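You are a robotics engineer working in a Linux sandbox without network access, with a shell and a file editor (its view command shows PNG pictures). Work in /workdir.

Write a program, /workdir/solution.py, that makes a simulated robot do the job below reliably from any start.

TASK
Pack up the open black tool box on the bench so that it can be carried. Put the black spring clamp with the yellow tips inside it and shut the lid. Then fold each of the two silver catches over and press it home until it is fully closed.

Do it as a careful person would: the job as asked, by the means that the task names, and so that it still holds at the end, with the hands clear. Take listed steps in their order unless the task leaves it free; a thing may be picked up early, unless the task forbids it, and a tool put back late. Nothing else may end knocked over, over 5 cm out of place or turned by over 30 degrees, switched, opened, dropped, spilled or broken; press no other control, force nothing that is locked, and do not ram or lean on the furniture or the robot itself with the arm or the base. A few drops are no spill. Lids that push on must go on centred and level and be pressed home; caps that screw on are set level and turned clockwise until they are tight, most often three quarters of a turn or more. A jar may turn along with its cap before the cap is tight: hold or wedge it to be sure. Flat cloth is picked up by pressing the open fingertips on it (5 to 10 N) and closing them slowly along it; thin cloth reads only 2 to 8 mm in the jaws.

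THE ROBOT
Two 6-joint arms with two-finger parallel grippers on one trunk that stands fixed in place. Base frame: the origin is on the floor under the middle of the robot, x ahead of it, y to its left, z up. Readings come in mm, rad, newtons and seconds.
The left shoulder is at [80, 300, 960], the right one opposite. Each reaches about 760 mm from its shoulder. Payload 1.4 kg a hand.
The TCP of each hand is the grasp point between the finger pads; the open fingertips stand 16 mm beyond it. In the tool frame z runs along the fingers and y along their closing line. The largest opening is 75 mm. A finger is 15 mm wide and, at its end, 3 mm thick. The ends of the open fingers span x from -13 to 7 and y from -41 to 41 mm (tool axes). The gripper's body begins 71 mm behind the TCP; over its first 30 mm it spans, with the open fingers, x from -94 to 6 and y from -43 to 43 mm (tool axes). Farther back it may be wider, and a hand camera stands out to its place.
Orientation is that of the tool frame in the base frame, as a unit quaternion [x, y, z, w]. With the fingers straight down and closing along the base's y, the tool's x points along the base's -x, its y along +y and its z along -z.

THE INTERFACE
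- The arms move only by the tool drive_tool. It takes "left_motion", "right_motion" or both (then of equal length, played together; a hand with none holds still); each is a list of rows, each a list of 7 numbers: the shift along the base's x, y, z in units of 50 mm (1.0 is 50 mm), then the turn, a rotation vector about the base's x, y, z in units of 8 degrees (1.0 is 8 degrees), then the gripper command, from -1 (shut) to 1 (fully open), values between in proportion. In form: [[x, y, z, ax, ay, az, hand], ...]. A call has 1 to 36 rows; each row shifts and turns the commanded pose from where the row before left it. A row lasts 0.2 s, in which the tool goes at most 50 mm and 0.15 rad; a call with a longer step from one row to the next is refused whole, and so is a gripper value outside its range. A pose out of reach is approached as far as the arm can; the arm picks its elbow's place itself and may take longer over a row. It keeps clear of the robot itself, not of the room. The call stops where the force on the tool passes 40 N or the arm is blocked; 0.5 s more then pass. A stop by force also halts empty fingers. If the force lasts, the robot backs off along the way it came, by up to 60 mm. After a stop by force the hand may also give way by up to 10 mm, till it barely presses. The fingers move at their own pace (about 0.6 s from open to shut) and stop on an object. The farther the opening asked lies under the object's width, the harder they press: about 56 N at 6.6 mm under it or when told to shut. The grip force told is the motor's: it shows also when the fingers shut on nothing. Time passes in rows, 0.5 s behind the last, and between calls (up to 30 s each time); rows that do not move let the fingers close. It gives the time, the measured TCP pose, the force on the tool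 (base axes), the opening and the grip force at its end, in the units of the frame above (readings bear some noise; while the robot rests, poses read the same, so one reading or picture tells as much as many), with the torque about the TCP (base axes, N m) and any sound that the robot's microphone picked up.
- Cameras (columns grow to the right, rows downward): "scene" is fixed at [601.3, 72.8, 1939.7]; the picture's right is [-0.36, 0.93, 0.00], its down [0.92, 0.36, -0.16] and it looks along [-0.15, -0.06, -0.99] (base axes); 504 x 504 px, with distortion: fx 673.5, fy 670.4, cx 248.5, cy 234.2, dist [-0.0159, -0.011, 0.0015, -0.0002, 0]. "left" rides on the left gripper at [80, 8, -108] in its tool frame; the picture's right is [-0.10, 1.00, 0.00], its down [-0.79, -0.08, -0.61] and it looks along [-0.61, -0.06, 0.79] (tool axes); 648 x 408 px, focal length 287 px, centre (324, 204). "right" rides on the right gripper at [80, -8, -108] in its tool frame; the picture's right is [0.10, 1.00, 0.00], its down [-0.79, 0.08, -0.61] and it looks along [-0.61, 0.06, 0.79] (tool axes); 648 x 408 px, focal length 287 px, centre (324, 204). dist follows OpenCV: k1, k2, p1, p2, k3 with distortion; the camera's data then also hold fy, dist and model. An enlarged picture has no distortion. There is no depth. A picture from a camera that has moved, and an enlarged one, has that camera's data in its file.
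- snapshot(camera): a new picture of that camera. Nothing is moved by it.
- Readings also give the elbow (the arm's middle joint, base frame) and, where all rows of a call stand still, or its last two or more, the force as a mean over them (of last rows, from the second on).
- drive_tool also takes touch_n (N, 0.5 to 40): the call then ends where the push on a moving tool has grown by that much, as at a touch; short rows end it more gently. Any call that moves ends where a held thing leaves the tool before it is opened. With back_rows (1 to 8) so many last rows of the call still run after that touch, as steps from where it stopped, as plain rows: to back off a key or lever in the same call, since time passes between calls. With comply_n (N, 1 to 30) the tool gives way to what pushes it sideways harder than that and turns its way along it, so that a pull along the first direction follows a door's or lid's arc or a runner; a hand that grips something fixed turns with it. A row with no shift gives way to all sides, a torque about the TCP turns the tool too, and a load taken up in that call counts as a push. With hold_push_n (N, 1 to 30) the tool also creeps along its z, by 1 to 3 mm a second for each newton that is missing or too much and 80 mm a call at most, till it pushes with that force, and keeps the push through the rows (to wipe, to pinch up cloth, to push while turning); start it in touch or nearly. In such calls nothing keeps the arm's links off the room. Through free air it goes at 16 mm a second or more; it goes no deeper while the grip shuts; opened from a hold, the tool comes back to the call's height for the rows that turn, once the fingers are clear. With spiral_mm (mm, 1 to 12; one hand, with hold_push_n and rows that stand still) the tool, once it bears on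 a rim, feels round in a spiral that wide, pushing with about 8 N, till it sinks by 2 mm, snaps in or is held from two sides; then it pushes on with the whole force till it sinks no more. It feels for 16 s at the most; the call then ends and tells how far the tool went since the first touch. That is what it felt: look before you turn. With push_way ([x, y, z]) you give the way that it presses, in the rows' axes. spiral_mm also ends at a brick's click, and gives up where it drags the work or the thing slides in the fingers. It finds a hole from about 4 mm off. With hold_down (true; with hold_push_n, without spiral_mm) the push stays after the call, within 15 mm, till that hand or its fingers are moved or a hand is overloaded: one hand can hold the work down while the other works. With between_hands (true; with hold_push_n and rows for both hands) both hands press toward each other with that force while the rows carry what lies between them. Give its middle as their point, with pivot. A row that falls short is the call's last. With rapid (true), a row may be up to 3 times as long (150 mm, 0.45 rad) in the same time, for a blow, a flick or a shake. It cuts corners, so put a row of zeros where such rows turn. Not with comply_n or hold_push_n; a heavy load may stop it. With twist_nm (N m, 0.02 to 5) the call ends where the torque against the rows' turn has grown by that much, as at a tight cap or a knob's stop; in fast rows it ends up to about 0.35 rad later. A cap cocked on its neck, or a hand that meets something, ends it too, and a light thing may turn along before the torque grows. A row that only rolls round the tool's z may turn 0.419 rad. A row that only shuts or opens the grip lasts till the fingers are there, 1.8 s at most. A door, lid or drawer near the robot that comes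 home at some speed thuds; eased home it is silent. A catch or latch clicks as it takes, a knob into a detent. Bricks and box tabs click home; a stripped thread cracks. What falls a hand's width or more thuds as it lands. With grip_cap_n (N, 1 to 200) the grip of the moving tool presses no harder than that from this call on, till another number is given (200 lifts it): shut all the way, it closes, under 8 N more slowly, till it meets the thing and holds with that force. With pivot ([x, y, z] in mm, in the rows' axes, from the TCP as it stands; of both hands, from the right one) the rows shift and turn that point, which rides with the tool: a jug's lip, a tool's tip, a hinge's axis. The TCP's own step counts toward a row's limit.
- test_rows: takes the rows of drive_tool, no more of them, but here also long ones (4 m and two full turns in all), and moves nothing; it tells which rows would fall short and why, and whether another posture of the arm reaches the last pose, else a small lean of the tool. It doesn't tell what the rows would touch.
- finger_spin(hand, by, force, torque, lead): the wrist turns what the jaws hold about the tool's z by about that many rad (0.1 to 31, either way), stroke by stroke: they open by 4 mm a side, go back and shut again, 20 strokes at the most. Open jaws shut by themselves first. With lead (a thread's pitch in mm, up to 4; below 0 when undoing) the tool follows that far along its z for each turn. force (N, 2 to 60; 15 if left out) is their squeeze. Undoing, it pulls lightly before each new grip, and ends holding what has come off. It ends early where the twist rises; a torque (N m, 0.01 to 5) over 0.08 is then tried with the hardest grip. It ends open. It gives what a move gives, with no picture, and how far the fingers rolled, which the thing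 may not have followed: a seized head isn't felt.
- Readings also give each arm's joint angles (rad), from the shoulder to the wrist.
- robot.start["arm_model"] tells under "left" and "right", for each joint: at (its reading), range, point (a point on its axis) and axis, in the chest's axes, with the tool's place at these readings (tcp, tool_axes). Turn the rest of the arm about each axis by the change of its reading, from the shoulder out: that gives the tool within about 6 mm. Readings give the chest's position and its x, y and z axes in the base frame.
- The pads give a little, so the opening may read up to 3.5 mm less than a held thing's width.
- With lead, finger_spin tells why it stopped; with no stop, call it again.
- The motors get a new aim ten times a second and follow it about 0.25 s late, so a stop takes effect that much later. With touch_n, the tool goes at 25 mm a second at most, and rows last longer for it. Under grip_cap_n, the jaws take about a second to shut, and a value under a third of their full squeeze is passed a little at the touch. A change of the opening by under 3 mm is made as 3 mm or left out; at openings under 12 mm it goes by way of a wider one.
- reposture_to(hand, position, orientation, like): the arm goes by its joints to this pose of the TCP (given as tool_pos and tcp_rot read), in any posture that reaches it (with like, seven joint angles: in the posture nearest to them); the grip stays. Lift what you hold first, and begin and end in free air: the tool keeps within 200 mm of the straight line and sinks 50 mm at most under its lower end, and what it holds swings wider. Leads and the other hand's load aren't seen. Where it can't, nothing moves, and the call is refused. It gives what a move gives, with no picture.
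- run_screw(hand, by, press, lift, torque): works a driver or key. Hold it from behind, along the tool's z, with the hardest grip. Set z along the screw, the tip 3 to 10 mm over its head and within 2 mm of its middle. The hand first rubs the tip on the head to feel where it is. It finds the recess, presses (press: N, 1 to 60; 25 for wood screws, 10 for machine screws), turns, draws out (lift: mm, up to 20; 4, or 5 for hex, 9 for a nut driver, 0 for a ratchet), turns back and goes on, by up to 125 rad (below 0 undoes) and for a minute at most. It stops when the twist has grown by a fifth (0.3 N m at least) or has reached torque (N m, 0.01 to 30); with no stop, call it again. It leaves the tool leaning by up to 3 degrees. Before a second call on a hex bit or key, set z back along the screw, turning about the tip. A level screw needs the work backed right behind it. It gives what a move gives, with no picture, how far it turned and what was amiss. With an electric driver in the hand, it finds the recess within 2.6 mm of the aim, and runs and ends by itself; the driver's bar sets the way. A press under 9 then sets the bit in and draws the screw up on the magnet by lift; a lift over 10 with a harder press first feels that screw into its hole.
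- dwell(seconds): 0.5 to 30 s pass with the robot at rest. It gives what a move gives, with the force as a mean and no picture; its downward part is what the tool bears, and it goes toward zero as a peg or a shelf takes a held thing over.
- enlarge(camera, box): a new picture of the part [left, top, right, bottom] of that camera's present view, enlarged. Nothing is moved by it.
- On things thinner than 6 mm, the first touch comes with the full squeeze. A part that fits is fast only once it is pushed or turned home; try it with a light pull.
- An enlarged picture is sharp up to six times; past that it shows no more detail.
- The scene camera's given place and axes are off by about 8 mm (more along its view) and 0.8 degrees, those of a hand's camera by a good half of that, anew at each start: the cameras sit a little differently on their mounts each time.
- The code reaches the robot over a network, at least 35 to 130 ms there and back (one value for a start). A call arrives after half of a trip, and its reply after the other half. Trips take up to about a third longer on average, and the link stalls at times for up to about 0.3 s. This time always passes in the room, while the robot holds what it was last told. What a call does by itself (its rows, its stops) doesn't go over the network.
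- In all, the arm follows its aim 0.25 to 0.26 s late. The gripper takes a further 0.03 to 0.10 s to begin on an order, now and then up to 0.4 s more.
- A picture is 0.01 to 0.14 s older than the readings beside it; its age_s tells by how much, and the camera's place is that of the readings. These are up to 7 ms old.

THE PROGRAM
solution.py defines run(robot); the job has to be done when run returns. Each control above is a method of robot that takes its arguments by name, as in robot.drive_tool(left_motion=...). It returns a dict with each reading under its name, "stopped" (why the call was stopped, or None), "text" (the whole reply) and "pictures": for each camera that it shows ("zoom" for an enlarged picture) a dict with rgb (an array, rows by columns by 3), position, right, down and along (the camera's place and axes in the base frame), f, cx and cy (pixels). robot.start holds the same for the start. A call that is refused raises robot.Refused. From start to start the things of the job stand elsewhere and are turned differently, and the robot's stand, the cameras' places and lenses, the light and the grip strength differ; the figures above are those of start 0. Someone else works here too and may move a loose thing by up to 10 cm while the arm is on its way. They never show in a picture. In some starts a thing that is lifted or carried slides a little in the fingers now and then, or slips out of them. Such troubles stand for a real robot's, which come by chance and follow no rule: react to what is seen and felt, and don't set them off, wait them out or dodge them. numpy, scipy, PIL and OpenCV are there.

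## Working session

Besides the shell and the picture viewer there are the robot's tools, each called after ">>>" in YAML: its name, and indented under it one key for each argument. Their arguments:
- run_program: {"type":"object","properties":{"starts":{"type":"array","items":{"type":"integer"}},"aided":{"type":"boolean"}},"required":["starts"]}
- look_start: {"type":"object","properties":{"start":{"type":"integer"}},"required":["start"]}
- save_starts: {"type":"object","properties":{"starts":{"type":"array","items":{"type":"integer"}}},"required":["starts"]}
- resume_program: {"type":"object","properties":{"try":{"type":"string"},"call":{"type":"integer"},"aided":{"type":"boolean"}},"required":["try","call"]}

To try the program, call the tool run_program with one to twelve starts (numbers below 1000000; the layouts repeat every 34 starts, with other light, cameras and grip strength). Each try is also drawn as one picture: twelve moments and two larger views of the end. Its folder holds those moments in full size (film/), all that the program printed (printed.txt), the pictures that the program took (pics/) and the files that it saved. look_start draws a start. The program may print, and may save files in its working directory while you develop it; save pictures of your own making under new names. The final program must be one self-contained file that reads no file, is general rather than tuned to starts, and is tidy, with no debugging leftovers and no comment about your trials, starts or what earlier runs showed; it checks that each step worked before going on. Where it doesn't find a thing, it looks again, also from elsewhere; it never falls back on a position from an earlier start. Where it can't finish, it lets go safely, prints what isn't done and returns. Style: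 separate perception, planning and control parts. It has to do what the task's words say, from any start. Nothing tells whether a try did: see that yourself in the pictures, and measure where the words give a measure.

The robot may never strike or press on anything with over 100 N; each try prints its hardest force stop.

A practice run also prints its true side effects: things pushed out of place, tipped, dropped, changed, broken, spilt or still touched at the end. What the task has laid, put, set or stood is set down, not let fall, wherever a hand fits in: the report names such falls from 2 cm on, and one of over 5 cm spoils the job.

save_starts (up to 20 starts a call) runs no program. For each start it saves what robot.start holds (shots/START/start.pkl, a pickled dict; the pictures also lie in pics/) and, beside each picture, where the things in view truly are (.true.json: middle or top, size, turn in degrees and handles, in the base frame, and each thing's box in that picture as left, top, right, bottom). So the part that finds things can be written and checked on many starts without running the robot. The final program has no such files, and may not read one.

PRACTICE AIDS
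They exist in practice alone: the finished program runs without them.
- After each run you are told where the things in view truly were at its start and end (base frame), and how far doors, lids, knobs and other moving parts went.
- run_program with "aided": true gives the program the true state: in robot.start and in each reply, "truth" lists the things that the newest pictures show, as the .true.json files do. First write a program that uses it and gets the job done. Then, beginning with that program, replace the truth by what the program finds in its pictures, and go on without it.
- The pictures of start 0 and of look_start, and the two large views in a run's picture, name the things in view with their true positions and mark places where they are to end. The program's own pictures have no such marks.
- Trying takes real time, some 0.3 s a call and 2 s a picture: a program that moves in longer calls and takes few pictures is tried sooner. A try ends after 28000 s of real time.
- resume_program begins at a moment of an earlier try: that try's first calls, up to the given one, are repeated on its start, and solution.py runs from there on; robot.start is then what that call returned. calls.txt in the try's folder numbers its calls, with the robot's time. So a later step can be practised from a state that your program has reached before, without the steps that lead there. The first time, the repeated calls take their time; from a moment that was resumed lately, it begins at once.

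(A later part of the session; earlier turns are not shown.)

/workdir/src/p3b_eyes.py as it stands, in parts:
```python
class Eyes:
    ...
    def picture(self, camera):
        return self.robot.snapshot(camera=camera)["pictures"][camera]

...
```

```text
truly, at the start (base frame, mm): spring clamp middle [523.0, 221.0, 872.0], turned 165.0 degrees; tool box middle [520.0, 15.0, 921.0], turned 180.0 degrees; tool box lid middle [520.0, -159.0, 1079.0], turned to 105.0 degrees (shut 0.0, open 105.0); tool box left catch middle [632.0, 155.0, 939.0], turned to 100.0 degrees (shut 0.0, open 100.0); tool box right catch middle [408.0, 155.0, 939.0], turned to 100.0 degrees (shut 0.0, open 100.0); microfibre cloth middle [365.0, -457.0, 863.0], its own corners [[437.0, -537.0, 863.0], [444.0, -390.0, 866.0], [297.0, -380.0, 866.0], [290.0, -527.0, 864.0]], 100% lying open; b tuning peg middle [547.0, -315.0, 939.0], turned to -90.0 degrees (shut -180.0, open 180.0); top e tuning peg middle [547.0, -365.0, 939.0], turned to 0.0 degrees (shut -180.0, open 180.0); cork neck rest middle [490.0, -530.0, 893.0], turned 90.0 degrees; marker pen middle [680.0, 200.0, 869.0], turned 90.0 degrees
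truly, at the end (base frame, mm): tool box middle [531.0, 17.0, 921.0], turned 180.0 degrees; tool box lid middle [531.0, 21.0, 1026.0], turned to -0.0 degrees (shut 0.0, open 105.0); tool box left catch middle [643.0, 129.0, 986.0], turned to 0.0 degrees (shut 0.0, open 100.0); tool box right catch middle [419.0, 130.0, 986.0], turned to 0.0 degrees (shut 0.0, open 100.0); d tuning peg middle [433.0, -265.0, 939.0], turned to 90.0 degrees (shut -180.0, open 180.0); a tuning peg middle [433.0, -315.0, 939.0], turned to -0.0 degrees (shut -180.0, open 180.0); low e tuning peg middle [433.0, -365.0, 939.0], turned to -180.0 degrees (shut -180.0, open 180.0); g tuning peg middle [547.0, -265.0, 939.0], turned to 0.0 degrees (shut -180.0, open 180.0); b tuning peg middle [547.0, -315.0, 939.0], turned to -90.0 degrees (shut -180.0, open 180.0); marker pen middle [680.0, 200.0, 869.0], turned 90.0 degrees; microfibre cloth middle [365.0, -457.0, 863.0], its own corners [[437.0, -537.0, 863.0], [444.0, -390.0, 866.0], [297.0, -380.0, 866.0], [290.0, -527.0, 864.0]], 100% lying open; top e tuning peg middle [547.0, -365.0, 939.0], turned to 0.0 degrees (shut -180.0, open 180.0)
truly, parts that move: tool box lid turns from 0 (shut) to 105 (open) degrees: 105 at the start, -0 to 105 on the way, -0 at the end; tool box left catch turns from 0 (shut) to 100 (open) degrees: 100 at the start, -0 to 100 on the way, 0 at the end; tool box right catch turns from 0 (shut) to 100 (open) degrees: 100 at the start, -0 to 100 on the way, 0 at the end; b tuning peg turns from -180 (shut) to 180 (open) degrees: -90 at the start, -90 to -90 on the way, -90 at the end; top e tuning peg turns from -180 (shut) to 180 (open) degrees: 0 at the start, 0 to 0 on the way, 0 at the end; low e tuning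 peg turns from -180 (shut) to 180 (open) degrees: -180 at the start, -180 to -180 on the way, -180 at the end; a tuning peg turns from -180 (shut) to 180 (open) degrees: -0 at the start, -0 to -0 on the way, -0 at the end; label printer lid turns from 0 (shut) to 95 (open) degrees: -0 at the start, -0 to -0 on the way, -0 at the end

start 220: the program ran to its end; ended at 250 s after 124 calls; force stops 0; side effects: none; picture: runs/043_start220/film.png
truly, at the start (base frame, mm): spring clamp middle [597.0, 141.0, 872.0], turned -160.0 degrees; tool box middle [570.0, -35.0, 921.0], turned 180.0 degrees; tool box lid middle [570.0, -209.0, 1079.0], turned to 105.0 degrees (shut 0.0, open 105.0); tool box left catch middle [682.0, 105.0, 939.0], turned to 100.0 degrees (shut 0.0, open 100.0); tool box right catch middle [458.0, 105.0, 939.0], turned to 100.0 degrees (shut 0.0, open 100.0); a tuning peg middle [483.0, -365.0, 939.0], turned to -0.0 degrees (shut -180.0, open 180.0); low e tuning peg middle [483.0, -415.0, 939.0], turned to -180.0 degrees (shut -180.0, open 180.0); microfibre cloth middle [415.0, -507.0, 863.0], its own corners [[487.0, -587.0, 863.0], [494.0, -440.0, 866.0], [347.0, -430.0, 866.0], [340.0, -577.0, 864.0]], 100% lying open; b tuning peg middle [597.0, -365.0, 939.0], turned to -90.0 degrees (shut -180.0, open 180.0); top e tuning peg middle [597.0, -415.0, 939.0], turned to 0.0 degrees (shut -180.0, open 180.0); marker pen middle [730.0, 150.0, 869.0], turned 90.0 degrees; cork neck rest middle [540.0, -580.0, 893.0], turned 90.0 degrees
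truly, at the end (base frame, mm): tool box middle [579.0, -33.0, 921.0], turned 180.0 degrees; tool box lid middle [579.0, -30.0, 1026.0], turned to -0.0 degrees (shut 0.0, open 105.0); tool box left catch middle [691.0, 79.0, 986.0], turned to 0.0 degrees (shut 0.0, open 100.0); tool box right catch middle [467.0, 80.0, 986.0], turned to 0.0 degrees (shut 0.0, open 100.0); d tuning peg middle [483.0, -315.0, 939.0], turned to 90.0 degrees (shut -180.0, open 180.0); a tuning peg middle [483.0, -365.0, 939.0], turned to -0.0 degrees (shut -180.0, open 180.0); low e tuning peg middle [483.0, -415.0, 939.0], turned to -180.0 degrees (shut -180.0, open 180.0); g tuning peg middle [597.0, -315.0, 939.0], turned to 0.0 degrees (shut -180.0, open 180.0); marker pen middle [730.0, 150.0, 869.0], turned 90.0 degrees; b tuning peg middle [597.0, -365.0, 939.0], turned to -90.0 degrees (shut -180.0, open 180.0); top e tuning peg middle [597.0, -415.0, 939.0], turned to 0.0 degrees (shut -180.0, open 180.0); microfibre cloth middle [415.0, -507.0, 863.0], its own corners [[487.0, -587.0, 863.0], [494.0, -440.0, 866.0], [347.0, -430.0, 866.0], [340.0, -577.0, 864.0]], 100% lying open
truly, parts that move: tool box lid turns from 0 (shut) to 105 (open) degrees: 105 at the start, -0 to 105 on the way, -0 at the end; tool box left catch turns from 0 (shut) to 100 (open) degrees: 100 at the start, -0 to 100 on the way, 0 at the end; tool box right catch turns from 0 (shut) to 100 (open) degrees: 100 at the start, 0 to 100 on the way, 0 at the end; a tuning peg turns from -180 (shut) to 180 (open) degrees: -0 at the start, -0 to -0 on the way, -0 at the end; low e tuning peg turns from -180 (shut) to 180 (open) degrees: -180 at the start, -180 to -180 on the way, -180 at the end; b tuning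 peg turns from -180 (shut) to 180 (open) degrees: -90 at the start, -90 to -90 on the way, -90 at the end; top e tuning peg turns from -180 (shut) to 180 (open) degrees: 0 at the start, 0 to 0 on the way, 0 at the end; d tuning peg turns from -180 (shut) to 180 (open) degrees: 90 at the start, 90 to 90 on the way, 90 at the end

start 221: the program ran to its end; ended at 244 s after 116 calls; force stops 0; side effects: none; picture: runs/043_start221/film.png
truly, at the start (base frame, mm): spring clamp middle [521.0, 219.0, 872.0], turned 30.0 degrees; tool box middle [570.0, 15.0, 921.0], turned 180.0 degrees; tool box lid middle [570.0, -159.0, 1079.0], turned to 105.0 degrees (shut 0.0, open 105.0); tool box left catch middle [682.0, 155.0, 939.0], turned to 100.0 degrees (shut 0.0, open 100.0); tool box right catch middle [458.0, 155.0, 939.0], turned to 100.0 degrees (shut 0.0, open 100.0); a tuning peg middle [483.0, -315.0, 939.0], turned to -0.0 degrees (shut -180.0, open 180.0); d tuning peg middle [483.0, -265.0, 939.0], turned to 90.0 degrees (shut -180.0, open 180.0); microfibre cloth middle [415.0, -457.0, 863.0], its own corners [[487.0, -537.0, 863.0], [494.0, -390.0, 866.0], [347.0, -380.0, 866.0], [340.0, -527.0, 864.0]], 100% lying open; low e tuning peg middle [483.0, -365.0, 939.0], turned to -180.0 degrees (shut -180.0, open 180.0); b tuning peg middle [597.0, -315.0, 939.0], turned to -90.0 degrees (shut -180.0, open 180.0); g tuning peg middle [597.0, -265.0, 939.0], turned to 0.0 degrees (shut -180.0, open 180.0); top e tuning peg middle [597.0, -365.0, 939.0], turned to 0.0 degrees (shut -180.0, open 180.0); cork neck rest middle [540.0, -530.0, 893.0], turned 90.0 degrees; marker pen middle [730.0, 200.0, 869.0], turned 90.0 degrees
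truly, at the end (base frame, mm): tool box middle [579.0, 17.0, 921.0], turned -180.0 degrees; tool box lid middle [579.0, 21.0, 1026.0], turned to -0.0 degrees (shut 0.0, open 105.0); tool box left catch middle [691.0, 130.0, 986.0], turned to 0.0 degrees (shut 0.0, open 100.0); tool box right catch middle [467.0, 130.0, 986.0], turned to 0.0 degrees (shut 0.0, open 100.0); d tuning peg middle [483.0, -265.0, 939.0], turned to 90.0 degrees (shut -180.0, open 180.0); a tuning peg middle [483.0, -315.0, 939.0], turned to -0.0 degrees (shut -180.0, open 180.0); low e tuning peg middle [483.0, -365.0, 939.0], turned to -180.0 degrees (shut -180.0, open 180.0); g tuning peg middle [597.0, -265.0, 939.0], turned to 0.0 degrees (shut -180.0, open 180.0); marker pen middle [730.0, 200.0, 869.0], turned 90.0 degrees; b tuning peg middle [597.0, -315.0, 939.0], turned to -90.0 degrees (shut -180.0, open 180.0); top e tuning peg middle [597.0, -365.0, 939.0], turned to 0.0 degrees (shut -180.0, open 180.0)
truly, parts that move: tool box lid turns from 0 (shut) to 105 (open) degrees: 105 at the start, -0 to 105 on the way, -0 at the end; tool box left catch turns from 0 (shut) to 100 (open) degrees: 100 at the start, -0 to 100 on the way, 0 at the end; tool box right catch turns from 0 (shut) to 100 (open) degrees: 100 at the start, 0 to 100 on the way, 0 at the end; a tuning peg turns from -180 (shut) to 180 (open) degrees: -0 at the start, -0 to -0 on the way, -0 at the end; d tuning peg turns from -180 (shut) to 180 (open) degrees: 90 at the start, 90 to 90 on the way, 90 at the end; low e tuning peg turns from -180 (shut) to 180 (open) degrees: -180 at the start, -180 to -180 on the way, -180 at the end; b tuning peg turns from -180 (shut) to 180 (open) degrees: -90 at the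 start, -90 to -90 on the way, -90 at the end; g tuning peg turns from -180 (shut) to 180 (open) degrees: 0 at the start, 0 to 0 on the way, 0 at the end

start 222: the program ran to its end; ended at 228 s after 116 calls; force stops 0; side effects: none; picture: runs/043_start222/film.png
truly, at the start (base frame, mm): spring clamp middle [641.0, 174.0, 872.0], turned 8.0 degrees; tool box middle [620.0, -35.0, 921.0], turned 180.0 degrees; tool box lid middle [620.0, -209.0, 1079.0], turned to 105.0 degrees (shut 0.0, open 105.0); tool box left catch middle [732.0, 105.0, 939.0], turned to 100.0 degrees (shut 0.0, open 100.0); tool box right catch middle [508.0, 105.0, 939.0], turned to 100.0 degrees (shut 0.0, open 100.0); low e tuning peg middle [533.0, -415.0, 939.0], turned to -180.0 degrees (shut -180.0, open 180.0); microfibre cloth middle [465.0, -507.0, 863.0], its own corners [[537.0, -587.0, 863.0], [544.0, -440.0, 866.0], [397.0, -430.0, 866.0], [390.0, -577.0, 864.0]], 100% lying open; b tuning peg middle [647.0, -365.0, 939.0], turned to -90.0 degrees (shut -180.0, open 180.0); top e tuning peg middle [647.0, -415.0, 939.0], turned to 0.0 degrees (shut -180.0, open 180.0); cork neck rest middle [590.0, -580.0, 893.0], turned 90.0 degrees; marker pen middle [780.0, 150.0, 869.0], turned 90.0 degrees
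truly, at the end (base frame, mm): tool box middle [631.0, -33.0, 922.0], turned 179.0 degrees; tool box lid middle [631.0, -29.0, 1026.0], turned to -0.0 degrees (shut 0.0, open 105.0); tool box left catch middle [745.0, 78.0, 986.0], turned to 0.0 degrees (shut 0.0, open 100.0); tool box right catch middle [521.0, 82.0, 986.0], turned to 0.0 degrees (shut 0.0, open 100.0); d tuning peg middle [533.0, -315.0, 939.0], turned to 90.0 degrees (shut -180.0, open 180.0); a tuning peg middle [533.0, -365.0, 939.0], turned to -0.0 degrees (shut -180.0, open 180.0); low e tuning peg middle [533.0, -415.0, 939.0], turned to -180.0 degrees (shut -180.0, open 180.0); marker pen middle [780.0, 150.0, 869.0], turned 90.0 degrees; g tuning peg middle [647.0, -315.0, 939.0], turned to 0.0 degrees (shut -180.0, open 180.0); b tuning peg middle [647.0, -365.0, 939.0], turned to -90.0 degrees (shut -180.0, open 180.0)
truly, parts that move: tool box lid turns from 0 (shut) to 105 (open) degrees: 105 at the start, -0 to 105 on the way, -0 at the end; tool box left catch turns from 0 (shut) to 100 (open) degrees: 100 at the start, -0 to 100 on the way, 0 at the end; tool box right catch turns from 0 (shut) to 100 (open) degrees: 100 at the start, -0 to 100 on the way, 0 at the end; low e tuning peg turns from -180 (shut) to 180 (open) degrees: -180 at the start, -180 to -180 on the way, -180 at the end; b tuning peg turns from -180 (shut) to 180 (open) degrees: -90 at the start, -90 to -90 on the way, -90 at the end; top e tuning peg turns from -180 (shut) to 180 (open) degrees: 0 at the start, 0 to 0 on the way, 0 at the end; a tuning peg turns from -180 (shut) to 180 (open) degrees: -0 at the start, -0 to -0 on the way, -0 at the end; label printer lid turns from 0 (shut) to 95 (open)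 degrees: -0 at the start, -0 to -0 on the way, -0 at the end

start 223: the program ran to its end; ended at 217 s after 109 calls; force stops 0; side effects: none; picture: runs/043_start223/film.png
truly, at the start (base frame, mm): spring clamp middle [674.0, 254.0, 873.0], turned -176.0 degrees; tool box middle [620.0, 15.0, 921.0], turned 180.0 degrees; tool box lid middle [620.0, -159.0, 1079.0], turned to 105.0 degrees (shut 0.0, open 105.0); tool box left catch middle [732.0, 155.0, 939.0], turned to 100.0 degrees (shut 0.0, open 100.0); tool box right catch middle [508.0, 155.0, 939.0], turned to 100.0 degrees (shut 0.0, open 100.0); d tuning peg middle [533.0, -265.0, 939.0], turned to 90.0 degrees (shut -180.0, open 180.0); low e tuning peg middle [533.0, -365.0, 939.0], turned to -180.0 degrees (shut -180.0, open 180.0); microfibre cloth middle [465.0, -457.0, 863.0], its own corners [[537.0, -537.0, 863.0], [544.0, -390.0, 866.0], [397.0, -380.0, 866.0], [390.0, -527.0, 864.0]], 100% lying open; b tuning peg middle [647.0, -315.0, 939.0], turned to -90.0 degrees (shut -180.0, open 180.0); g tuning peg middle [647.0, -265.0, 939.0], turned to 0.0 degrees (shut -180.0, open 180.0); top e tuning peg middle [647.0, -365.0, 939.0], turned to 0.0 degrees (shut -180.0, open 180.0); cork neck rest middle [590.0, -530.0, 893.0], turned 90.0 degrees; marker pen middle [780.0, 200.0, 869.0], turned 90.0 degrees
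truly, at the end (base frame, mm): tool box middle [631.0, 17.0, 921.0], turned 179.0 degrees; tool box lid middle [631.0, 21.0, 1026.0], turned to -0.0 degrees (shut 0.0, open 105.0); tool box left catch middle [745.0, 128.0, 986.0], turned to 0.0 degrees (shut 0.0, open 100.0); tool box right catch middle [521.0, 131.0, 986.0], turned to 0.0 degrees (shut 0.0, open 100.0); d tuning peg middle [533.0, -265.0, 939.0], turned to 90.0 degrees (shut -180.0, open 180.0); a tuning peg middle [533.0, -315.0, 939.0], turned to -0.0 degrees (shut -180.0, open 180.0); low e tuning peg middle [533.0, -365.0, 939.0], turned to -180.0 degrees (shut -180.0, open 180.0); marker pen middle [780.0, 200.0, 869.0], turned 90.0 degrees; g tuning peg middle [647.0, -265.0, 939.0], turned to 0.0 degrees (shut -180.0, open 180.0); b tuning peg middle [647.0, -315.0, 939.0], turned to -90.0 degrees (shut -180.0, open 180.0); top e tuning peg middle [647.0, -365.0, 939.0], turned to 0.0 degrees (shut -180.0, open 180.0)
truly, parts that move: tool box lid turns from 0 (shut) to 105 (open) degrees: 105 at the start, -0 to 105 on the way, -0 at the end; tool box left catch turns from 0 (shut) to 100 (open) degrees: 100 at the start, -0 to 100 on the way, 0 at the end; tool box right catch turns from 0 (shut) to 100 (open) degrees: 100 at the start, -0 to 100 on the way, 0 at the end; d tuning peg turns from -180 (shut) to 180 (open) degrees: 90 at the start, 90 to 90 on the way, 90 at the end; low e tuning peg turns from -180 (shut) to 180 (open) degrees: -180 at the start, -180 to -180 on the way, -180 at the end; b tuning peg turns from -180 (shut) to 180 (open) degrees: -90 at the start, -90 to -90 on the way, -90 at the end; g tuning peg turns from -180 (shut) to 180 (open) degrees: 0 at the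 start, 0 to 0 on the way, 0 at the end; top e tuning peg turns from -180 (shut) to 180 (open) degrees: 0 at the start, 0 to 0 on the way, 0 at the end
```

```bash
cd /workdir && md5sum solution.py; for d in runs/043_*; do echo "$d printed=$(wc -c < $d/printed.txt) pics=$(ls $d/pics/*.png | wc -l) scene=$(ls $d/pics/*scene.png | wc -l)"; done; ls runs/043_start212 runs/043_start212/film; ls runs/043_start212/pics | grep png | tr '\n' ' '; echo; cut -c1-170 runs/043_start212/calls.txt | head -125
```

```text
ad03af0e41c55fc6d60ec1be02140a6a  solution.py
runs/043_start212 printed=0 pics=34 scene=12
runs/043_start213 printed=0 pics=33 scene=12
runs/043_start214 printed=0 pics=37 scene=14
runs/043_start215 printed=0 pics=39 scene=15
runs/043_start216 printed=0 pics=33 scene=12
runs/043_start217 printed=0 pics=34 scene=12
runs/043_start218 printed=0 pics=34 scene=12
runs/043_start219 printed=0 pics=32 scene=12
runs/043_start220 printed=0 pics=35 scene=12
runs/043_start221 printed=0 pics=35 scene=13
runs/043_start222 printed=0 pics=37 scene=14
runs/043_start223 printed=0 pics=33 scene=12
runs/043_start212:
calls.txt
film
film.png
pics
printed.txt
solution.py

runs/043_start212/film:
00_0s.png
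01_11s.png
02_36s.png
03_51s.png
04_68s.png
05_84s.png
06_107s.png
07_128s.png
08_153s.png
09_181s.png
10_215s.png
11_240s.png
000_left.png 000_right.png 000_scene.png 001_scene.png 006_scene.png 007_left.png 008_scene.png 012_left.png 015_left.png 017_left.png 024_left.png 029_scene.png 030_left.png 038_scene.png 039_left.png 040_scene.png 042_scene.png 043_left.png 048_scene.png 049_right.png 065_scene.png 066_left.png 068_scene.png 069_left.png 073_left.png 078_left.png 080_left.png 083_right.png 107_scene.png 108_left.png 111_left.png 117_left.png 120_left.png 125_right.png 
1 0.2 s snapshot
2 3.5 s drive_tool
3 5.8 s drive_tool
4 10.7 s drive_tool
5 10.8 s snapshot
6 11.2 s snapshot
7 11.4 s snapshot
8 24.4 s drive_tool
9 27.2 s drive_tool
10 27.3 s snapshot
11 30.6 s drive_tool
12 30.7 s snapshot
13 33.3 s drive_tool
14 33.4 s snapshot
15 35.9 s drive_tool
16 37.3 s drive_tool
17 38.7 s drive_tool
18 44.2 s drive_tool
19 44.3 s snapshot
20 46.7 s drive_tool
21 49.1 s drive_tool
22 51.3 s drive_tool
23 51.4 s snapshot
24 51.8 s snapshot
25 55.9 s drive_tool
26 57.9 s drive_tool
27 59.3 s drive_tool
28 63.7 s drive_tool
29 68.4 s drive_tool
30 68.4 s snapshot
31 68.8 s snapshot
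32 69.0 s snapshot
33 72.0 s drive_tool
34 72.0 s snapshot
35 75.3 s snapshot
36 79.5 s drive_tool
37 81.8 s drive_tool
38 83.6 s drive_tool
39 83.6 s snapshot
40 84.0 s snapshot
41 85.5 s drive_tool
42 91.4 s drive_tool
43 93.8 s drive_tool
44 99.9 s drive_tool
45 101.9 s drive_tool
46 107.1 s drive_tool
47 110.5 s drive_tool
48 114.1 s drive_tool
49 117.0 s drive_tool
50 123.2 s drive_tool
51 123.3 s snapshot
52 126.4 s snapshot
53 127.8 s drive_tool
54 127.9 s snapshot
55 128.2 s snapshot
56 130.6 s drive_tool
57 136.9 s drive_tool
58 137.0 s snapshot
59 140.3 s drive_tool
60 144.3 s drive_tool
61 145.5 s drive_tool
62 145.5 s snapshot
63 146.7 s drive_tool
64 146.8 s snapshot
65 148.4 s drive_tool
66 151.0 s drive_tool
67 151.1 s snapshot
68 152.8 s drive_tool
69 154.0 s drive_tool
70 155.2 s drive_tool
71 156.4 s drive_tool
72 157.6 s drive_tool
73 158.8 s drive_tool
74 160.0 s drive_tool
75 161.2 s drive_tool
76 162.4 s drive_tool
77 163.6 s drive_tool
78 164.8 s drive_tool
79 165.9 s drive_tool
80 167.1 s drive_tool
81 168.3 s drive_tool
82 169.5 s drive_tool
83 171.3 s drive_tool
84 172.7 s drive_tool
85 174.1 s drive_tool
86 180.6 s drive_tool
87 180.7 s snapshot
88 181.0 s snapshot
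89 183.3 s drive_tool
90 189.7 s drive_tool
91 189.8 s snapshot
92 192.9 s drive_tool
93 197.1 s drive_tool
94 198.3 s drive_tool
95 199.3 s drive_tool
96 199.4 s snapshot
97 200.7 s drive_tool
98 201.5 s drive_tool
99 201.6 s snapshot
100 203.2 s drive_tool
101 204.8 s drive_tool
102 206.6 s drive_tool
103 206.6 s snapshot
104 208.7 s drive_tool
105 209.5 s drive_tool
106 210.5 s drive_tool
107 211.9 s drive_tool
108 213.3 s drive_tool
109 214.7 s drive_tool
110 216.1 s drive_tool
111 217.5 s drive_tool
112 218.9 s drive_tool
113 220.3 s drive_tool
114 221.9 s drive_tool
115 223.3 s drive_tool
116 226.3 s drive_tool
117 227.7 s drive_tool
118 229.3 s drive_tool
119 235.8 s drive_tool
120 240.0 s drive_tool
```

```bash
cd /workdir && cat src/p7_task.py
```

```text
# =================================================================================== task

# Where each hand looks at the box from: the point looked at, the distance and the way, in the box frame.
LOOKOUTS = {"left": (((0, 100, 80), 450, (0.3, -1, -0.6)), ((0, 100, 80), 430, (0.7, -0.7, -0.9))),
            "right": (((-60, -80, 130), 430, (1, 0.3, -0.7)), ((-60, -60, 130), 430, (0.7, 0.7, -0.8)))}
SEARCH_PLACES = ((-110, 190, 0), (110, 190, 0), (0, 0, 0), (-260, 60, 0), (260, 60, 0))
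LID_ANGLES = (0.0, 4.0, 8.0, 15.0, 25.0, 35.0, 45.0, 55.0, 70.0, 85.0, LID_OPEN)
LID_TIPPED, LID_CAUGHT = 54.0, 48.0  # the lid is pushed to the first angle and sinks onto the fingers at the second
CATCH_SPOTS = [(CATCH_HINGE[0] + 15, height) for height in (138.0, 142.0, 134.0)]  # one for each press of a catch
BRACE_SPOT = (LID_HINGE[1], 147.0)
STAND_OFF = 12.0
TRIES = 3


class Packer:
    """The steps of the job. Each tells whether it is known to be done, and is repeated until it is."""

    def __init__(self, robot):
        self.left, self.right = Arm(robot.start, "left"), Arm(robot.start, "right")
        self.room = Room((self.left, self.right))
        self.eyes, self.rig = Eyes(robot, self.room), Rig(robot, self.room)
        self.grasp, self.failed_grips, self.misses, self.lid_is_home = None, [], [], False
        self.catch_spots = [cycle(CATCH_SPOTS) for _ in CATCH_PLACES]

    def persist(self, step, rounds):
        """Repeats a step until it is done; gives None then, or else what stood in the way."""
        trouble = "it did not take"
        for _ in range(rounds):
            try:
                if step():
                    return None
            except Mishap as mishap:
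                trouble = str(mishap)
                with suppress(Mishap):
                    self.draw_back()
        return trouble

    def draw_back(self):
        """Draws the hands back from what they are at work on."""
        if self.left.opening < 5:
            self.left.load = NO_BALLS
        for arm in self.room.arms if self.room.box else ():
            if self.room.clearance(arm, arm.angles) < TRAVEL_CLEARANCE:
                self.rig.follow(arm, plan_retreat(self.room, arm), 12, touching=True)

    def go_to_lookout(self, arm, number=0):
        target, distance, way = LOOKOUTS[arm.side][number]
        self.rig.travel(arm, plan_look(self.room, arm, self.room.box.at(target), distance, self.room.box.R @ way))

    def take_bearings(self, arm, lids=()):
        """Brings a hand to where it sees the whole box, and sets it right by what it sees."""
        for number in range(len(LOOKOUTS[arm.side])):
            self.go_to_lookout(arm, number)
            if self.eyes.sight_box(arm, 15, self.eyes.watch_box(lids)):
                return
        raise Mishap(f"the {arm.side} hand's camera does not find the box")

    def survey(self):
        """Lifts the hands off the bench and finds the box: from above, or else with the left hand's camera."""
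        found = self.eyes.find_box()
        for arm in self.room.arms:
            self.rig.follow(arm, plan_lift(arm), 25)
        if found or self.eyes.find_box():
            return True
        for height in (250, 170, 90):
            self.rig.follow(self.left, [plan_glance(self.left, WORK_MIDDLE + height * Z)], 25)
            if self.eyes.find_box(self.left):
                return True
        return False

    # ------------------------------------------------------------------------------ the clamp

    def stow_clamp(self):
        if not len(self.left.load):
            self.find_clamp()
            if self.room.is_in_box(self.room.clamp.p):
                self.room.clamp = None
                return True
            self.take_clamp()
        self.lay_clamp()
        return False

    def find_clamp(self):
        """Looks for the clamp from above, then with the hand's camera from one place after another."""
        arm, room = self.left, self.room
        self.take_bearings(arm)
        if self.eyes.find_clamp() or self.eyes.find_clamp(arm):
            return
        for place in SEARCH_PLACES:
            with suppress(Mishap):
                self.rig.travel(arm, plan_look(room, arm, room.box.at(place), 340, -Z))
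                if self.eyes.find_clamp(arm):
                    return
        raise Mishap("the clamp is not to be seen")

    def look_at_clamp(self):
        """Lets the grasp follow the clamp as the hand sees it now; tells by how much, or None if it is not seen."""
        before = self.room.clamp
        if not self.eyes.sight_clamp(self.left):
            return None
        self.grasp.move(self.room.clamp @ before.inverse())
        return before.distance_to(self.room.clamp, 80)

    def note_miss(self):
        """Gives up an approach on which the hand has lost sight of the clamp.

        Once the view from above has shown it at the same place after two misses, the hand goes by that view.
        """
        if sum(self.room.clamp.distance_to(place, 80) < 25 for place in self.misses) < 2:
            self.misses.append(self.room.clamp)
            raise Mishap("the clamp is no longer where it was")

    def reach_for_clamp(self):
        """Brings the open fingers down around the clamp, and begins anew whenever it is seen to lie otherwise."""
        arm, rig = self.left, self.rig
        for _ in range(2 * TRIES):
            self.grasp = plan_grasp(self.room, arm, self.failed_grips)
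            rig.set_grip(arm, self.grasp.opening)
            rig.travel(arm, self.grasp.way_in(arm)[0])
            if self.home_in():
                return
            if arm.pose.p[2] < BENCH_HEIGHT + 65:
                rig.follow(arm, [raised(arm, arm.pose @ Pose(-20 * Z), 30)], 12)
        raise Mishap("the fingers do not get around the clamp")

    def home_in(self):
        """Sinks toward the clamp from one look to the next; tells whether the fingers have got around it."""
        arm, rig, grasp = self.left, self.rig, self.grasp
        for look in range(2 * TRIES):
            shift = self.look_at_clamp()
            if shift is None:
                self.note_miss()
                shift = 0.0
            if shift > 22 or shift > 10 and grasp.leeway(self.room, arm) < LEAST_LEEWAY:
                break
            way_in = grasp.way_in(arm)
            if look == 0 or shift > 10:
                rig.follow(arm, way_in[1:3], 12)
                continue
            rig.follow(arm, way_in[3:], 8, touching=True)
            if self.look_at_clamp() is None or grasp.is_reached(arm.pose):
                return True
            rig.follow(arm, way_in[3:1:-1], 10)
        return False

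    def take_clamp(self):
        """Grips the clamp, the fingertips skimming the bench as they close, and lifts it a little."""
        if self.grasp:
            self.failed_grips.append(self.grasp.grip)
        self.reach_for_clamp()
        arm, rig, grasp = self.left, self.rig, self.grasp
        way_in = grasp.way_in(arm)
        rig.follow(arm, straight(arm, grasp.snug.shifted(-4 * Z)), 5, touching=True)
        rig.set_grip(arm, grasp.width + 8)
        rig.set_grip(arm, 0)
        if not grasp.width - 9 < arm.opening < grasp.width + 7:
            rig.set_grip(arm, grasp.opening)
            rig.follow(arm, way_in[::-1], 12)
            raise Mishap("the fingers did not close on the clamp as planned")
        self.room.clamp, arm.load = None, place_balls(grasp.held, clamp_balls())
        rig.follow(arm, plan_lifting(self.room, arm, arm.pose, grasp.held, grasp.width).way_out, 10)

    def check_hold(self):
        """Sees how the clamp sits in the hand; tells by how much it has slid."""
        arm, grasp, before = self.left, self.grasp, self.grasp.held
        if arm.opening < 5:
            raise Mishap("the clamp slipped out of the fingers")
        grasp.held = self.eyes.held_pose(arm, before) or before
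        arm.load = place_balls(grasp.held, clamp_balls())
        return before.distance_to(grasp.held, 80)

    def lay_clamp(self):
        """Carries the clamp over the box and lays it on the floor, or puts it back if it is held too badly."""
        self.check_hold()
        for _ in range(TRIES):
            laying = plan_laying(self.room, self.left, self.grasp.held, self.grasp.width)
            if laying is NO_LAYING:
                return self.put_clamp_back()
            self.rig.travel(self.left, laying.way_in[0])
            box = self.room.box
            self.eyes.watch_box()
            if self.check_hold() < 12 and self.room.box is box:
                return self.set_clamp_down(laying.pose, laying.way_in)
        raise Mishap("the clamp keeps sliding in the fingers")

    def put_clamp_back(self):
        arm, pose = self.left, self.grasp.snug
        balls = place_balls(pose, arm.load)
        pose = pose.shifted(max(0, BENCH_HEIGHT + CLAMP_LEVEL - balls[:, 2].min()) * Z)
        way_in = np.array([raised(arm, pose @ Pose(-back * Z), 0) for back in (45, 30, 15)])
        self.rig.travel(arm, way_in[0])
        self.set_clamp_down(pose, way_in)

    def set_clamp_down(self, pose, way_in):
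        arm, rig = self.left, self.rig
        rig.follow(arm, way_in[1:], 15)
        rig.lower(arm, pose)
        rig.set_grip(arm, min(arm.opening + 22, FULL_OPENING))
        arm.load = NO_BALLS
        rig.follow(arm, way_in[::-1], 15)

    # ------------------------------------------------------------------ the lid and the catches

    def shut_lid(self):
        self.take_bearings(self.left, LID_ANGLES)
        if self.room.lid == 0 and self.lid_is_home:
            return True
        clicks = self.rig.clicks
        self.take_bearings(self.right)
        if self.room.lid > LID_TIPPED + 10:
            self.lower_lid()
            self.lid_is_home = self.rig.clicks > clicks
        else:
            self.push_lid(0.0, HARDEST_PUSH)
            self.press({self.right: self.right.pose.at(FINGERTIP)}, {self.right: -Z})
            self.lid_is_home = True
        self.go_to_lookout(self.right)
        return False

    def lower_lid(self):
        """The right hand tips the lid over onto the left fingers, which let it down on the box."""
        arm, rig = self.left, self.rig
        down, out = map(arm.angles_for, plan_lid_rest(self.room, arm, LID_CAUGHT))
        rig.set_grip(arm, 0)
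        rig.travel(arm, down[0])
        self.push_lid(LID_TIPPED, 5)
        self.room.lid = LID_CAUGHT
        rig.follow(arm, down[1:], 18, touching=True)
        rig.follow(arm, out, 8, touching=True)
        self.room.lid = 0.0

    def push_lid(self, angle, force):
        arm, rig = self.right, self.rig
        postures = arm.angles_for(plan_lid_push(self.room, arm, angle, force))
        rig.set_grip(arm, 0)
        rig.travel(arm, postures[0])
        rig.follow(arm, postures[1:], 14, touching=True)
        self.room.lid = angle

    def stand_off(self, arm, spot, way, axes):
        pose = hand_at(spot - STAND_OFF * way, axes)
        self.rig.follow(arm, straight(arm, pose), 10)
        self.rig.settle(arm, arm.angles_for(pose))

    def press(self, spots, ways):
        """Presses on spots just ahead of the fingertips, and backs away."""
        ends = {arm: arm.pose.shifted(-2.5 * STAND_OFF * way) for arm, way in ways.items()}
        self.rig.press(spots, ways)
        for arm, end in ends.items():
            self.rig.follow(arm, straight(arm, end), 15)

    def back_box(self, spot, way):
        """Brings the right fingertips to stand off a spot of the box's back."""
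        arm, start = self.right, spot - 3.5 * STAND_OFF * way
        axes = plan_touch(arm, [(start, self.room), (spot, self.room)], way)
        self.rig.set_grip(arm, 0)
        self.rig.travel(arm, arm.angles_for(hand_at(start, axes)))
        self.eyes.sight_box(arm, 10, close_up=True)
        self.stand_off(arm, spot, way, axes)

    def close_catch(self, index):
        """Folds a catch over with the left hand and presses it home, while the right hand backs the box."""
        arm, rig, room = self.left, self.rig, self.room
        self.take_bearings(arm)
        place, inward, clicks = CATCH_PLACES[index], -room.box.R[:, 1], rig.clicks
        spot, brace = room.box.at((place, *next(self.catch_spots[index]))), room.box.at((place, *BRACE_SPOT))
        path, folding = fold_path(room, index), room.without(f"catch {index}")
        stages = [(tip, room) for tip in path[:3]] + [(tip, folding) for tip in (*path[3::2], spot)]
        axes = plan_touch(arm, stages, inward)
        rig.set_grip(arm, 0)
        rig.travel(arm, arm.angles_for(hand_at(path[0], axes)))
        self.eyes.sight_box(arm, 5)
        rig.follow(arm, arm.angles_for(hand_at(path[:3], axes)), 10)
        rig.follow(arm, arm.angles_for(hand_at(path[3:], axes)), 10, touching=True)
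        for _ in range(2):
            self.stand_off(arm, spot, inward, axes)
            if self.eyes.sight_catch(arm, index) < 3:
                break
        if rig.clicks == clicks:
            self.back_box(brace, -inward)
            self.press({arm: spot, self.right: brace}, {arm: inward, self.right: -inward})
        if rig.clicks > clicks:
            room.catches[index] = 0.0
        return rig.clicks > clicks

    def stand_clear(self):
        """Sets down what is still held, and takes both hands away from the box."""
        if len(self.left.load):
            self.put_clamp_back()
        for arm in self.room.arms if self.room.box else ():
            self.go_to_lookout(arm)
        return True


def run(robot):
    packer = Packer(robot)
    stages = [[("finding the tool box", packer.survey, TRIES)],
              [("putting the clamp in the box", packer.stow_clamp, 4 * TRIES)],
              [("shutting the lid", packer.shut_lid, 2 * TRIES)],
              [("closing the near catch", partial(packer.close_catch, 0), TRIES),
               ("closing the far catch", partial(packer.close_catch, 1), TRIES)]]
    troubles = {}
    for stage in stages:
        is_stuck = any(troubles.values())
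        for name, step, rounds in stage:
            troubles[name] = "a step before it is not done" if is_stuck else packer.persist(step, rounds)
    troubles["taking the hands away"] = packer.persist(packer.stand_clear, TRIES)
    for name, trouble in troubles.items():
        if trouble:
            print(f"Not done: {name} ({trouble}).")
```

```bash
cd /workdir && cat > dev/inbox.py <<'EOF'
"""Montage per try: the last scene picture in which yellow shows within the box's outline (open lid), and the last scene picture."""
import sys, glob, os, cv2, numpy as np
run = sys.argv[1]
tiles = []
for d in sorted(glob.glob(f"runs/{run}_*")):
    names = sorted(glob.glob(d + "/pics/*_scene.png"))
    rights = sorted(glob.glob(d + "/pics/*_right.png"))
    first_right = int(os.path.basename(rights[1])[:3])
    before = [n for n in names if int(os.path.basename(n)[:3]) < first_right]
    print(d, [os.path.basename(n)[:3] for n in names], "first right look", first_right)
    im = cv2.imread(before[-2])[110:420, 100:410]
    im = (255 * (im / 255.0) ** 0.65).astype(np.uint8)
    im = cv2.resize(im, (440, 440), interpolation=cv2.INTER_CUBIC)
    cv2.putText(im, d[-3:] + " " + os.path.basename(before[-2])[:3], (6, 24), 0, 0.8, (0, 0, 255), 2)
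    tiles.append(im)
while len(tiles) % 4:
    tiles.append(np.zeros_like(tiles[0]))
cv2.imwrite(f"pics/inbox_{run}.png", np.vstack([np.hstack(tiles[i:i + 4]) for i in range(0, len(tiles), 4)]))
EOF
python3 dev/inbox.py 043
```

```text
runs/043_start212 ['000', '001', '006', '008', '029', '038', '040', '042', '048', '065', '068', '107'] first right look 49
runs/043_start213 ['000', '001', '007', '009', '029', '038', '040', '042', '047', '065', '068', '103'] first right look 48
runs/043_start214 ['000', '001', '007', '009', '020', '022', '042', '051', '053', '055', '060', '076', '079', '113'] first right look 61
runs/043_start215 ['000', '001', '007', '009', '034', '044', '046', '048', '053', '071', '074', '077', '094', '097', '132'] first right look 54
runs/043_start216 ['000', '001', '006', '008', '029', '038', '040', '042', '046', '063', '066', '100'] first right look 47
runs/043_start217 ['000', '001', '007', '009', '030', '039', '041', '043', '048', '066', '069', '110'] first right look 49
runs/043_start218 ['000', '001', '007', '009', '030', '040', '042', '044', '050', '067', '070', '111'] first right look 51
runs/043_start219 ['000', '001', '007', '009', '030', '039', '041', '043', '048', '066', '069', '107'] first right look 49
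runs/043_start220 ['000', '001', '007', '009', '034', '043', '045', '047', '052', '070', '073', '112'] first right look 53
runs/043_start221 ['000', '001', '006', '008', '029', '032', '041', '043', '045', '051', '069', '072', '104'] first right look 52
runs/043_start222 ['000', '001', '007', '009', '029', '032', '035', '044', '046', '048', '054', '070', '073', '105'] first right look 55
runs/043_start223 ['000', '001', '007', '009', '029', '038', '040', '042', '047', '064', '067', '104'] first right look 48
```

View /workdir/pics/inbox_043.png

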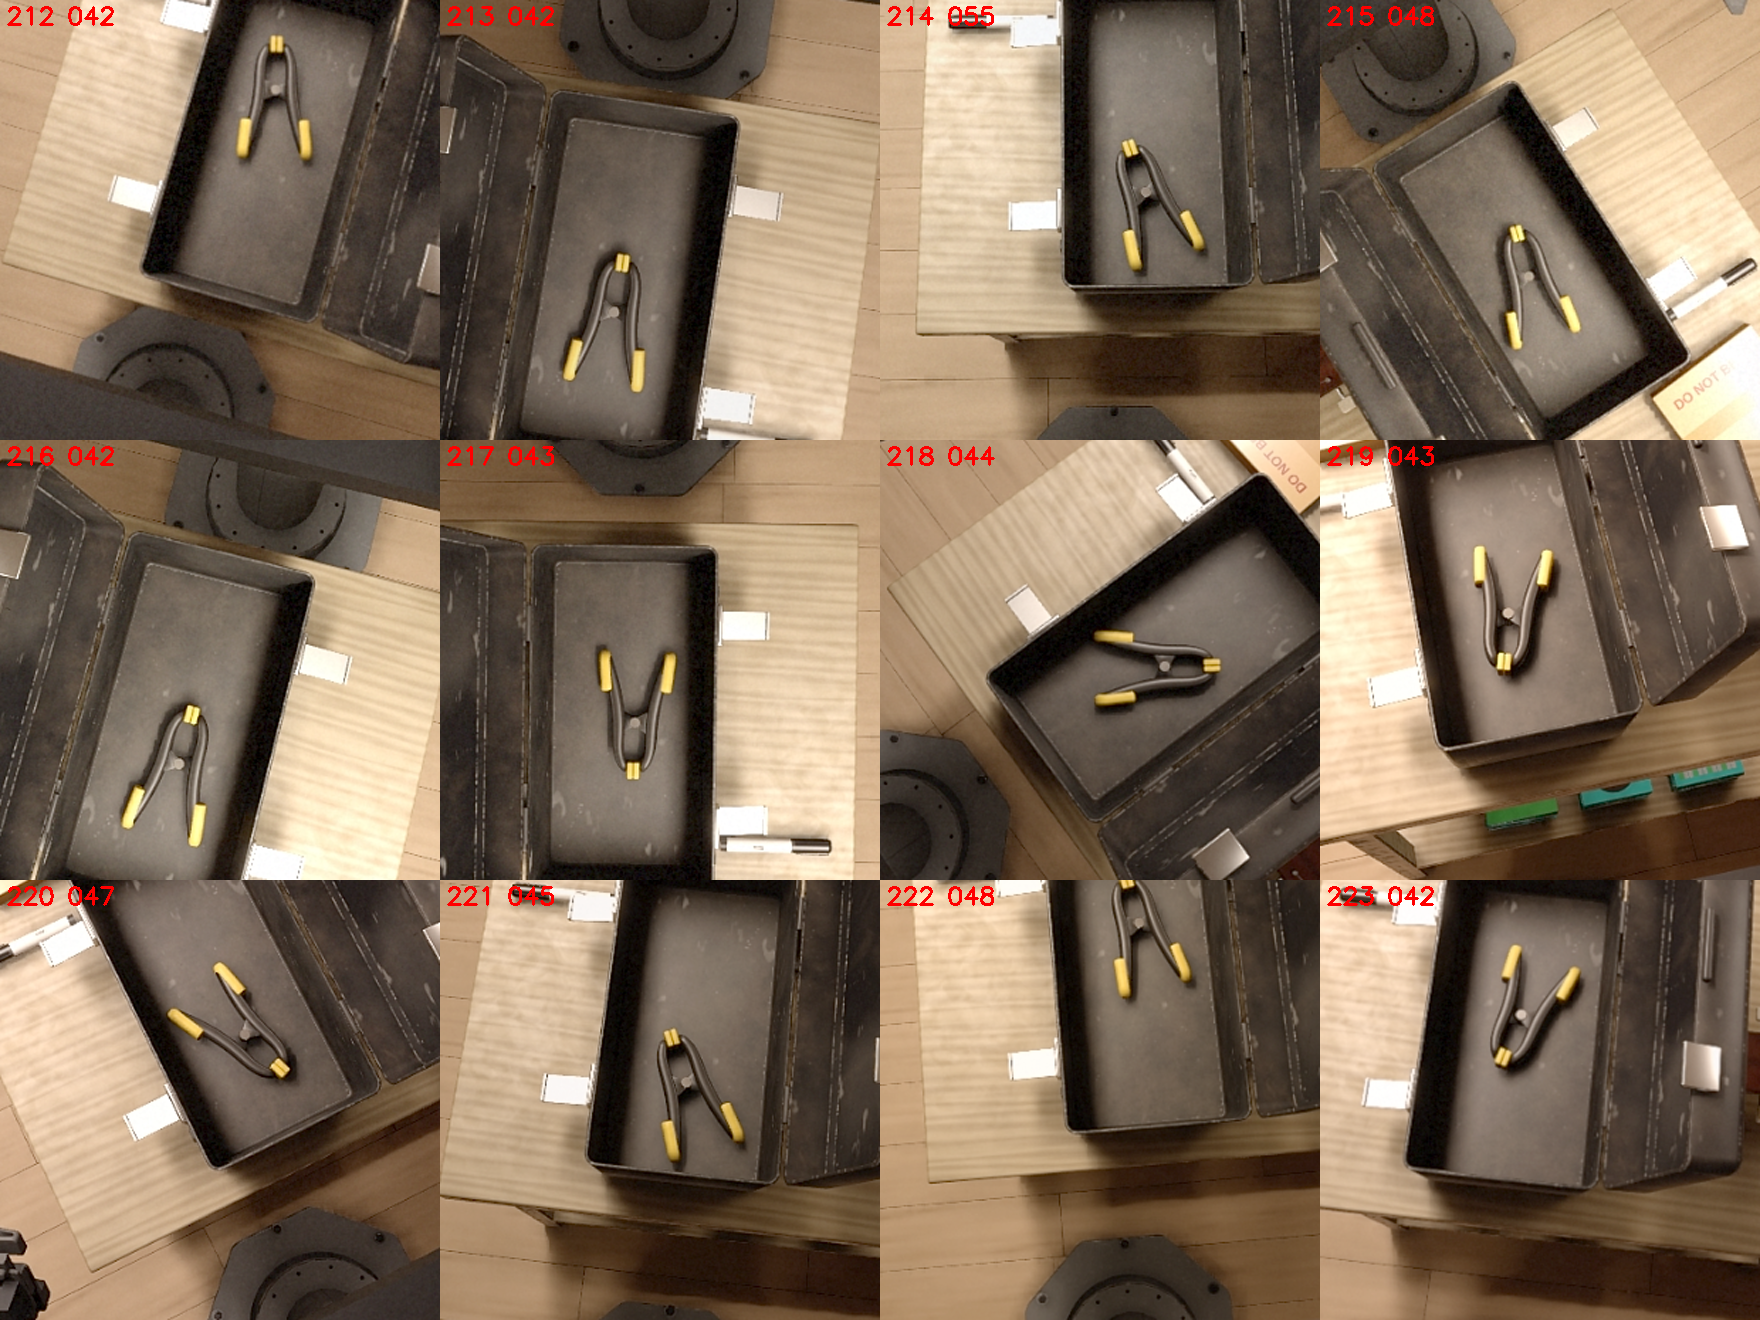

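```bash
cd /workdir && cat > dev/mont.py <<'EOF'
"""mont.py OUT COLS W FILE... : labelled montage"""
import sys, cv2, numpy as np
out, cols, w = sys.argv[1], int(sys.argv[2]), int(sys.argv[3])
tiles = []
for n in sys.argv[4:]:
    im = cv2.imread(n)
    im = (255 * (im / 255.0) ** 0.7).astype(np.uint8)
    s = min(w / im.shape[1], 0.8 * w / im.shape[0])
    im = cv2.resize(im, None, fx=s, fy=s, interpolation=cv2.INTER_AREA)
    t = np.zeros((int(0.8 * w) + 1, w + 1, 3), np.uint8)
    t[:im.shape[0], :im.shape[1]] = im
    cv2.putText(t, n.split("/")[1][-3:] + " " + n.split("/")[-1][:-4], (6, 20), 0, 0.6, (0, 0, 255), 2)
    tiles.append(t)
while len(tiles) % cols:
    tiles.append(np.zeros_like(tiles[0]))
cv2.imwrite(out, np.vstack([np.hstack(tiles[i:i + cols]) for i in range(0, len(tiles), cols)]))
EOF
for s in 214 215 221 222; do echo $s; ls runs/043_start$s/pics | grep png | tr '\n' ' '; echo; done
python3 dev/mont.py pics/end_043.png 4 440 runs/043_*/film/11_*.png
python3 dev/mont.py pics/m214.png 4 440 $(ls runs/043_start214/pics/*.png | sed -n 6,17p)
python3 dev/mont.py pics/m215.png 4 440 $(ls runs/043_start215/pics/*.png | sed -n 19,34p)
```

```text
214
000_left.png 000_right.png 000_scene.png 001_scene.png 007_scene.png 008_left.png 009_scene.png 013_left.png 016_left.png 020_scene.png 021_left.png 022_scene.png 027_left.png 029_left.png 032_left.png 038_left.png 042_scene.png 043_left.png 051_scene.png 052_left.png 053_scene.png 055_scene.png 056_left.png 060_scene.png 061_right.png 076_scene.png 077_left.png 079_scene.png 080_left.png 083_left.png 088_left.png 092_right.png 113_scene.png 114_left.png 117_left.png 124_left.png 130_right.png 
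215
000_left.png 000_right.png 000_scene.png 001_scene.png 007_scene.png 008_left.png 009_scene.png 013_left.png 017_left.png 020_left.png 022_left.png 029_left.png 034_scene.png 035_left.png 044_scene.png 045_left.png 046_scene.png 048_scene.png 049_left.png 053_scene.png 054_right.png 071_scene.png 072_left.png 074_scene.png 075_right.png 077_scene.png 078_right.png 094_scene.png 095_left.png 097_scene.png 098_left.png 101_left.png 106_left.png 111_right.png 132_scene.png 133_left.png 136_left.png 142_left.png 147_right.png 
221
000_left.png 000_right.png 000_scene.png 001_scene.png 006_scene.png 007_left.png 008_scene.png 013_left.png 015_left.png 018_left.png 024_left.png 029_scene.png 030_left.png 032_scene.png 033_left.png 041_scene.png 042_left.png 043_scene.png 045_scene.png 046_left.png 051_scene.png 052_right.png 069_scene.png 070_left.png 072_scene.png 073_left.png 077_left.png 082_left.png 085_right.png 104_scene.png 105_left.png 108_left.png 113_left.png 117_left.png 123_right.png 
222
000_left.png 000_right.png 000_scene.png 001_scene.png 007_scene.png 008_left.png 009_scene.png 013_left.png 016_left.png 018_left.png 025_left.png 029_scene.png 030_left.png 032_scene.png 033_left.png 035_scene.png 036_left.png 044_scene.png 045_left.png 046_scene.png 048_scene.png 049_left.png 054_scene.png 055_right.png 070_scene.png 071_left.png 073_scene.png 074_left.png 078_left.png 083_left.png 086_right.png 105_scene.png 106_left.png 109_left.png 116_left.png 118_left.png 124_right.png 
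```

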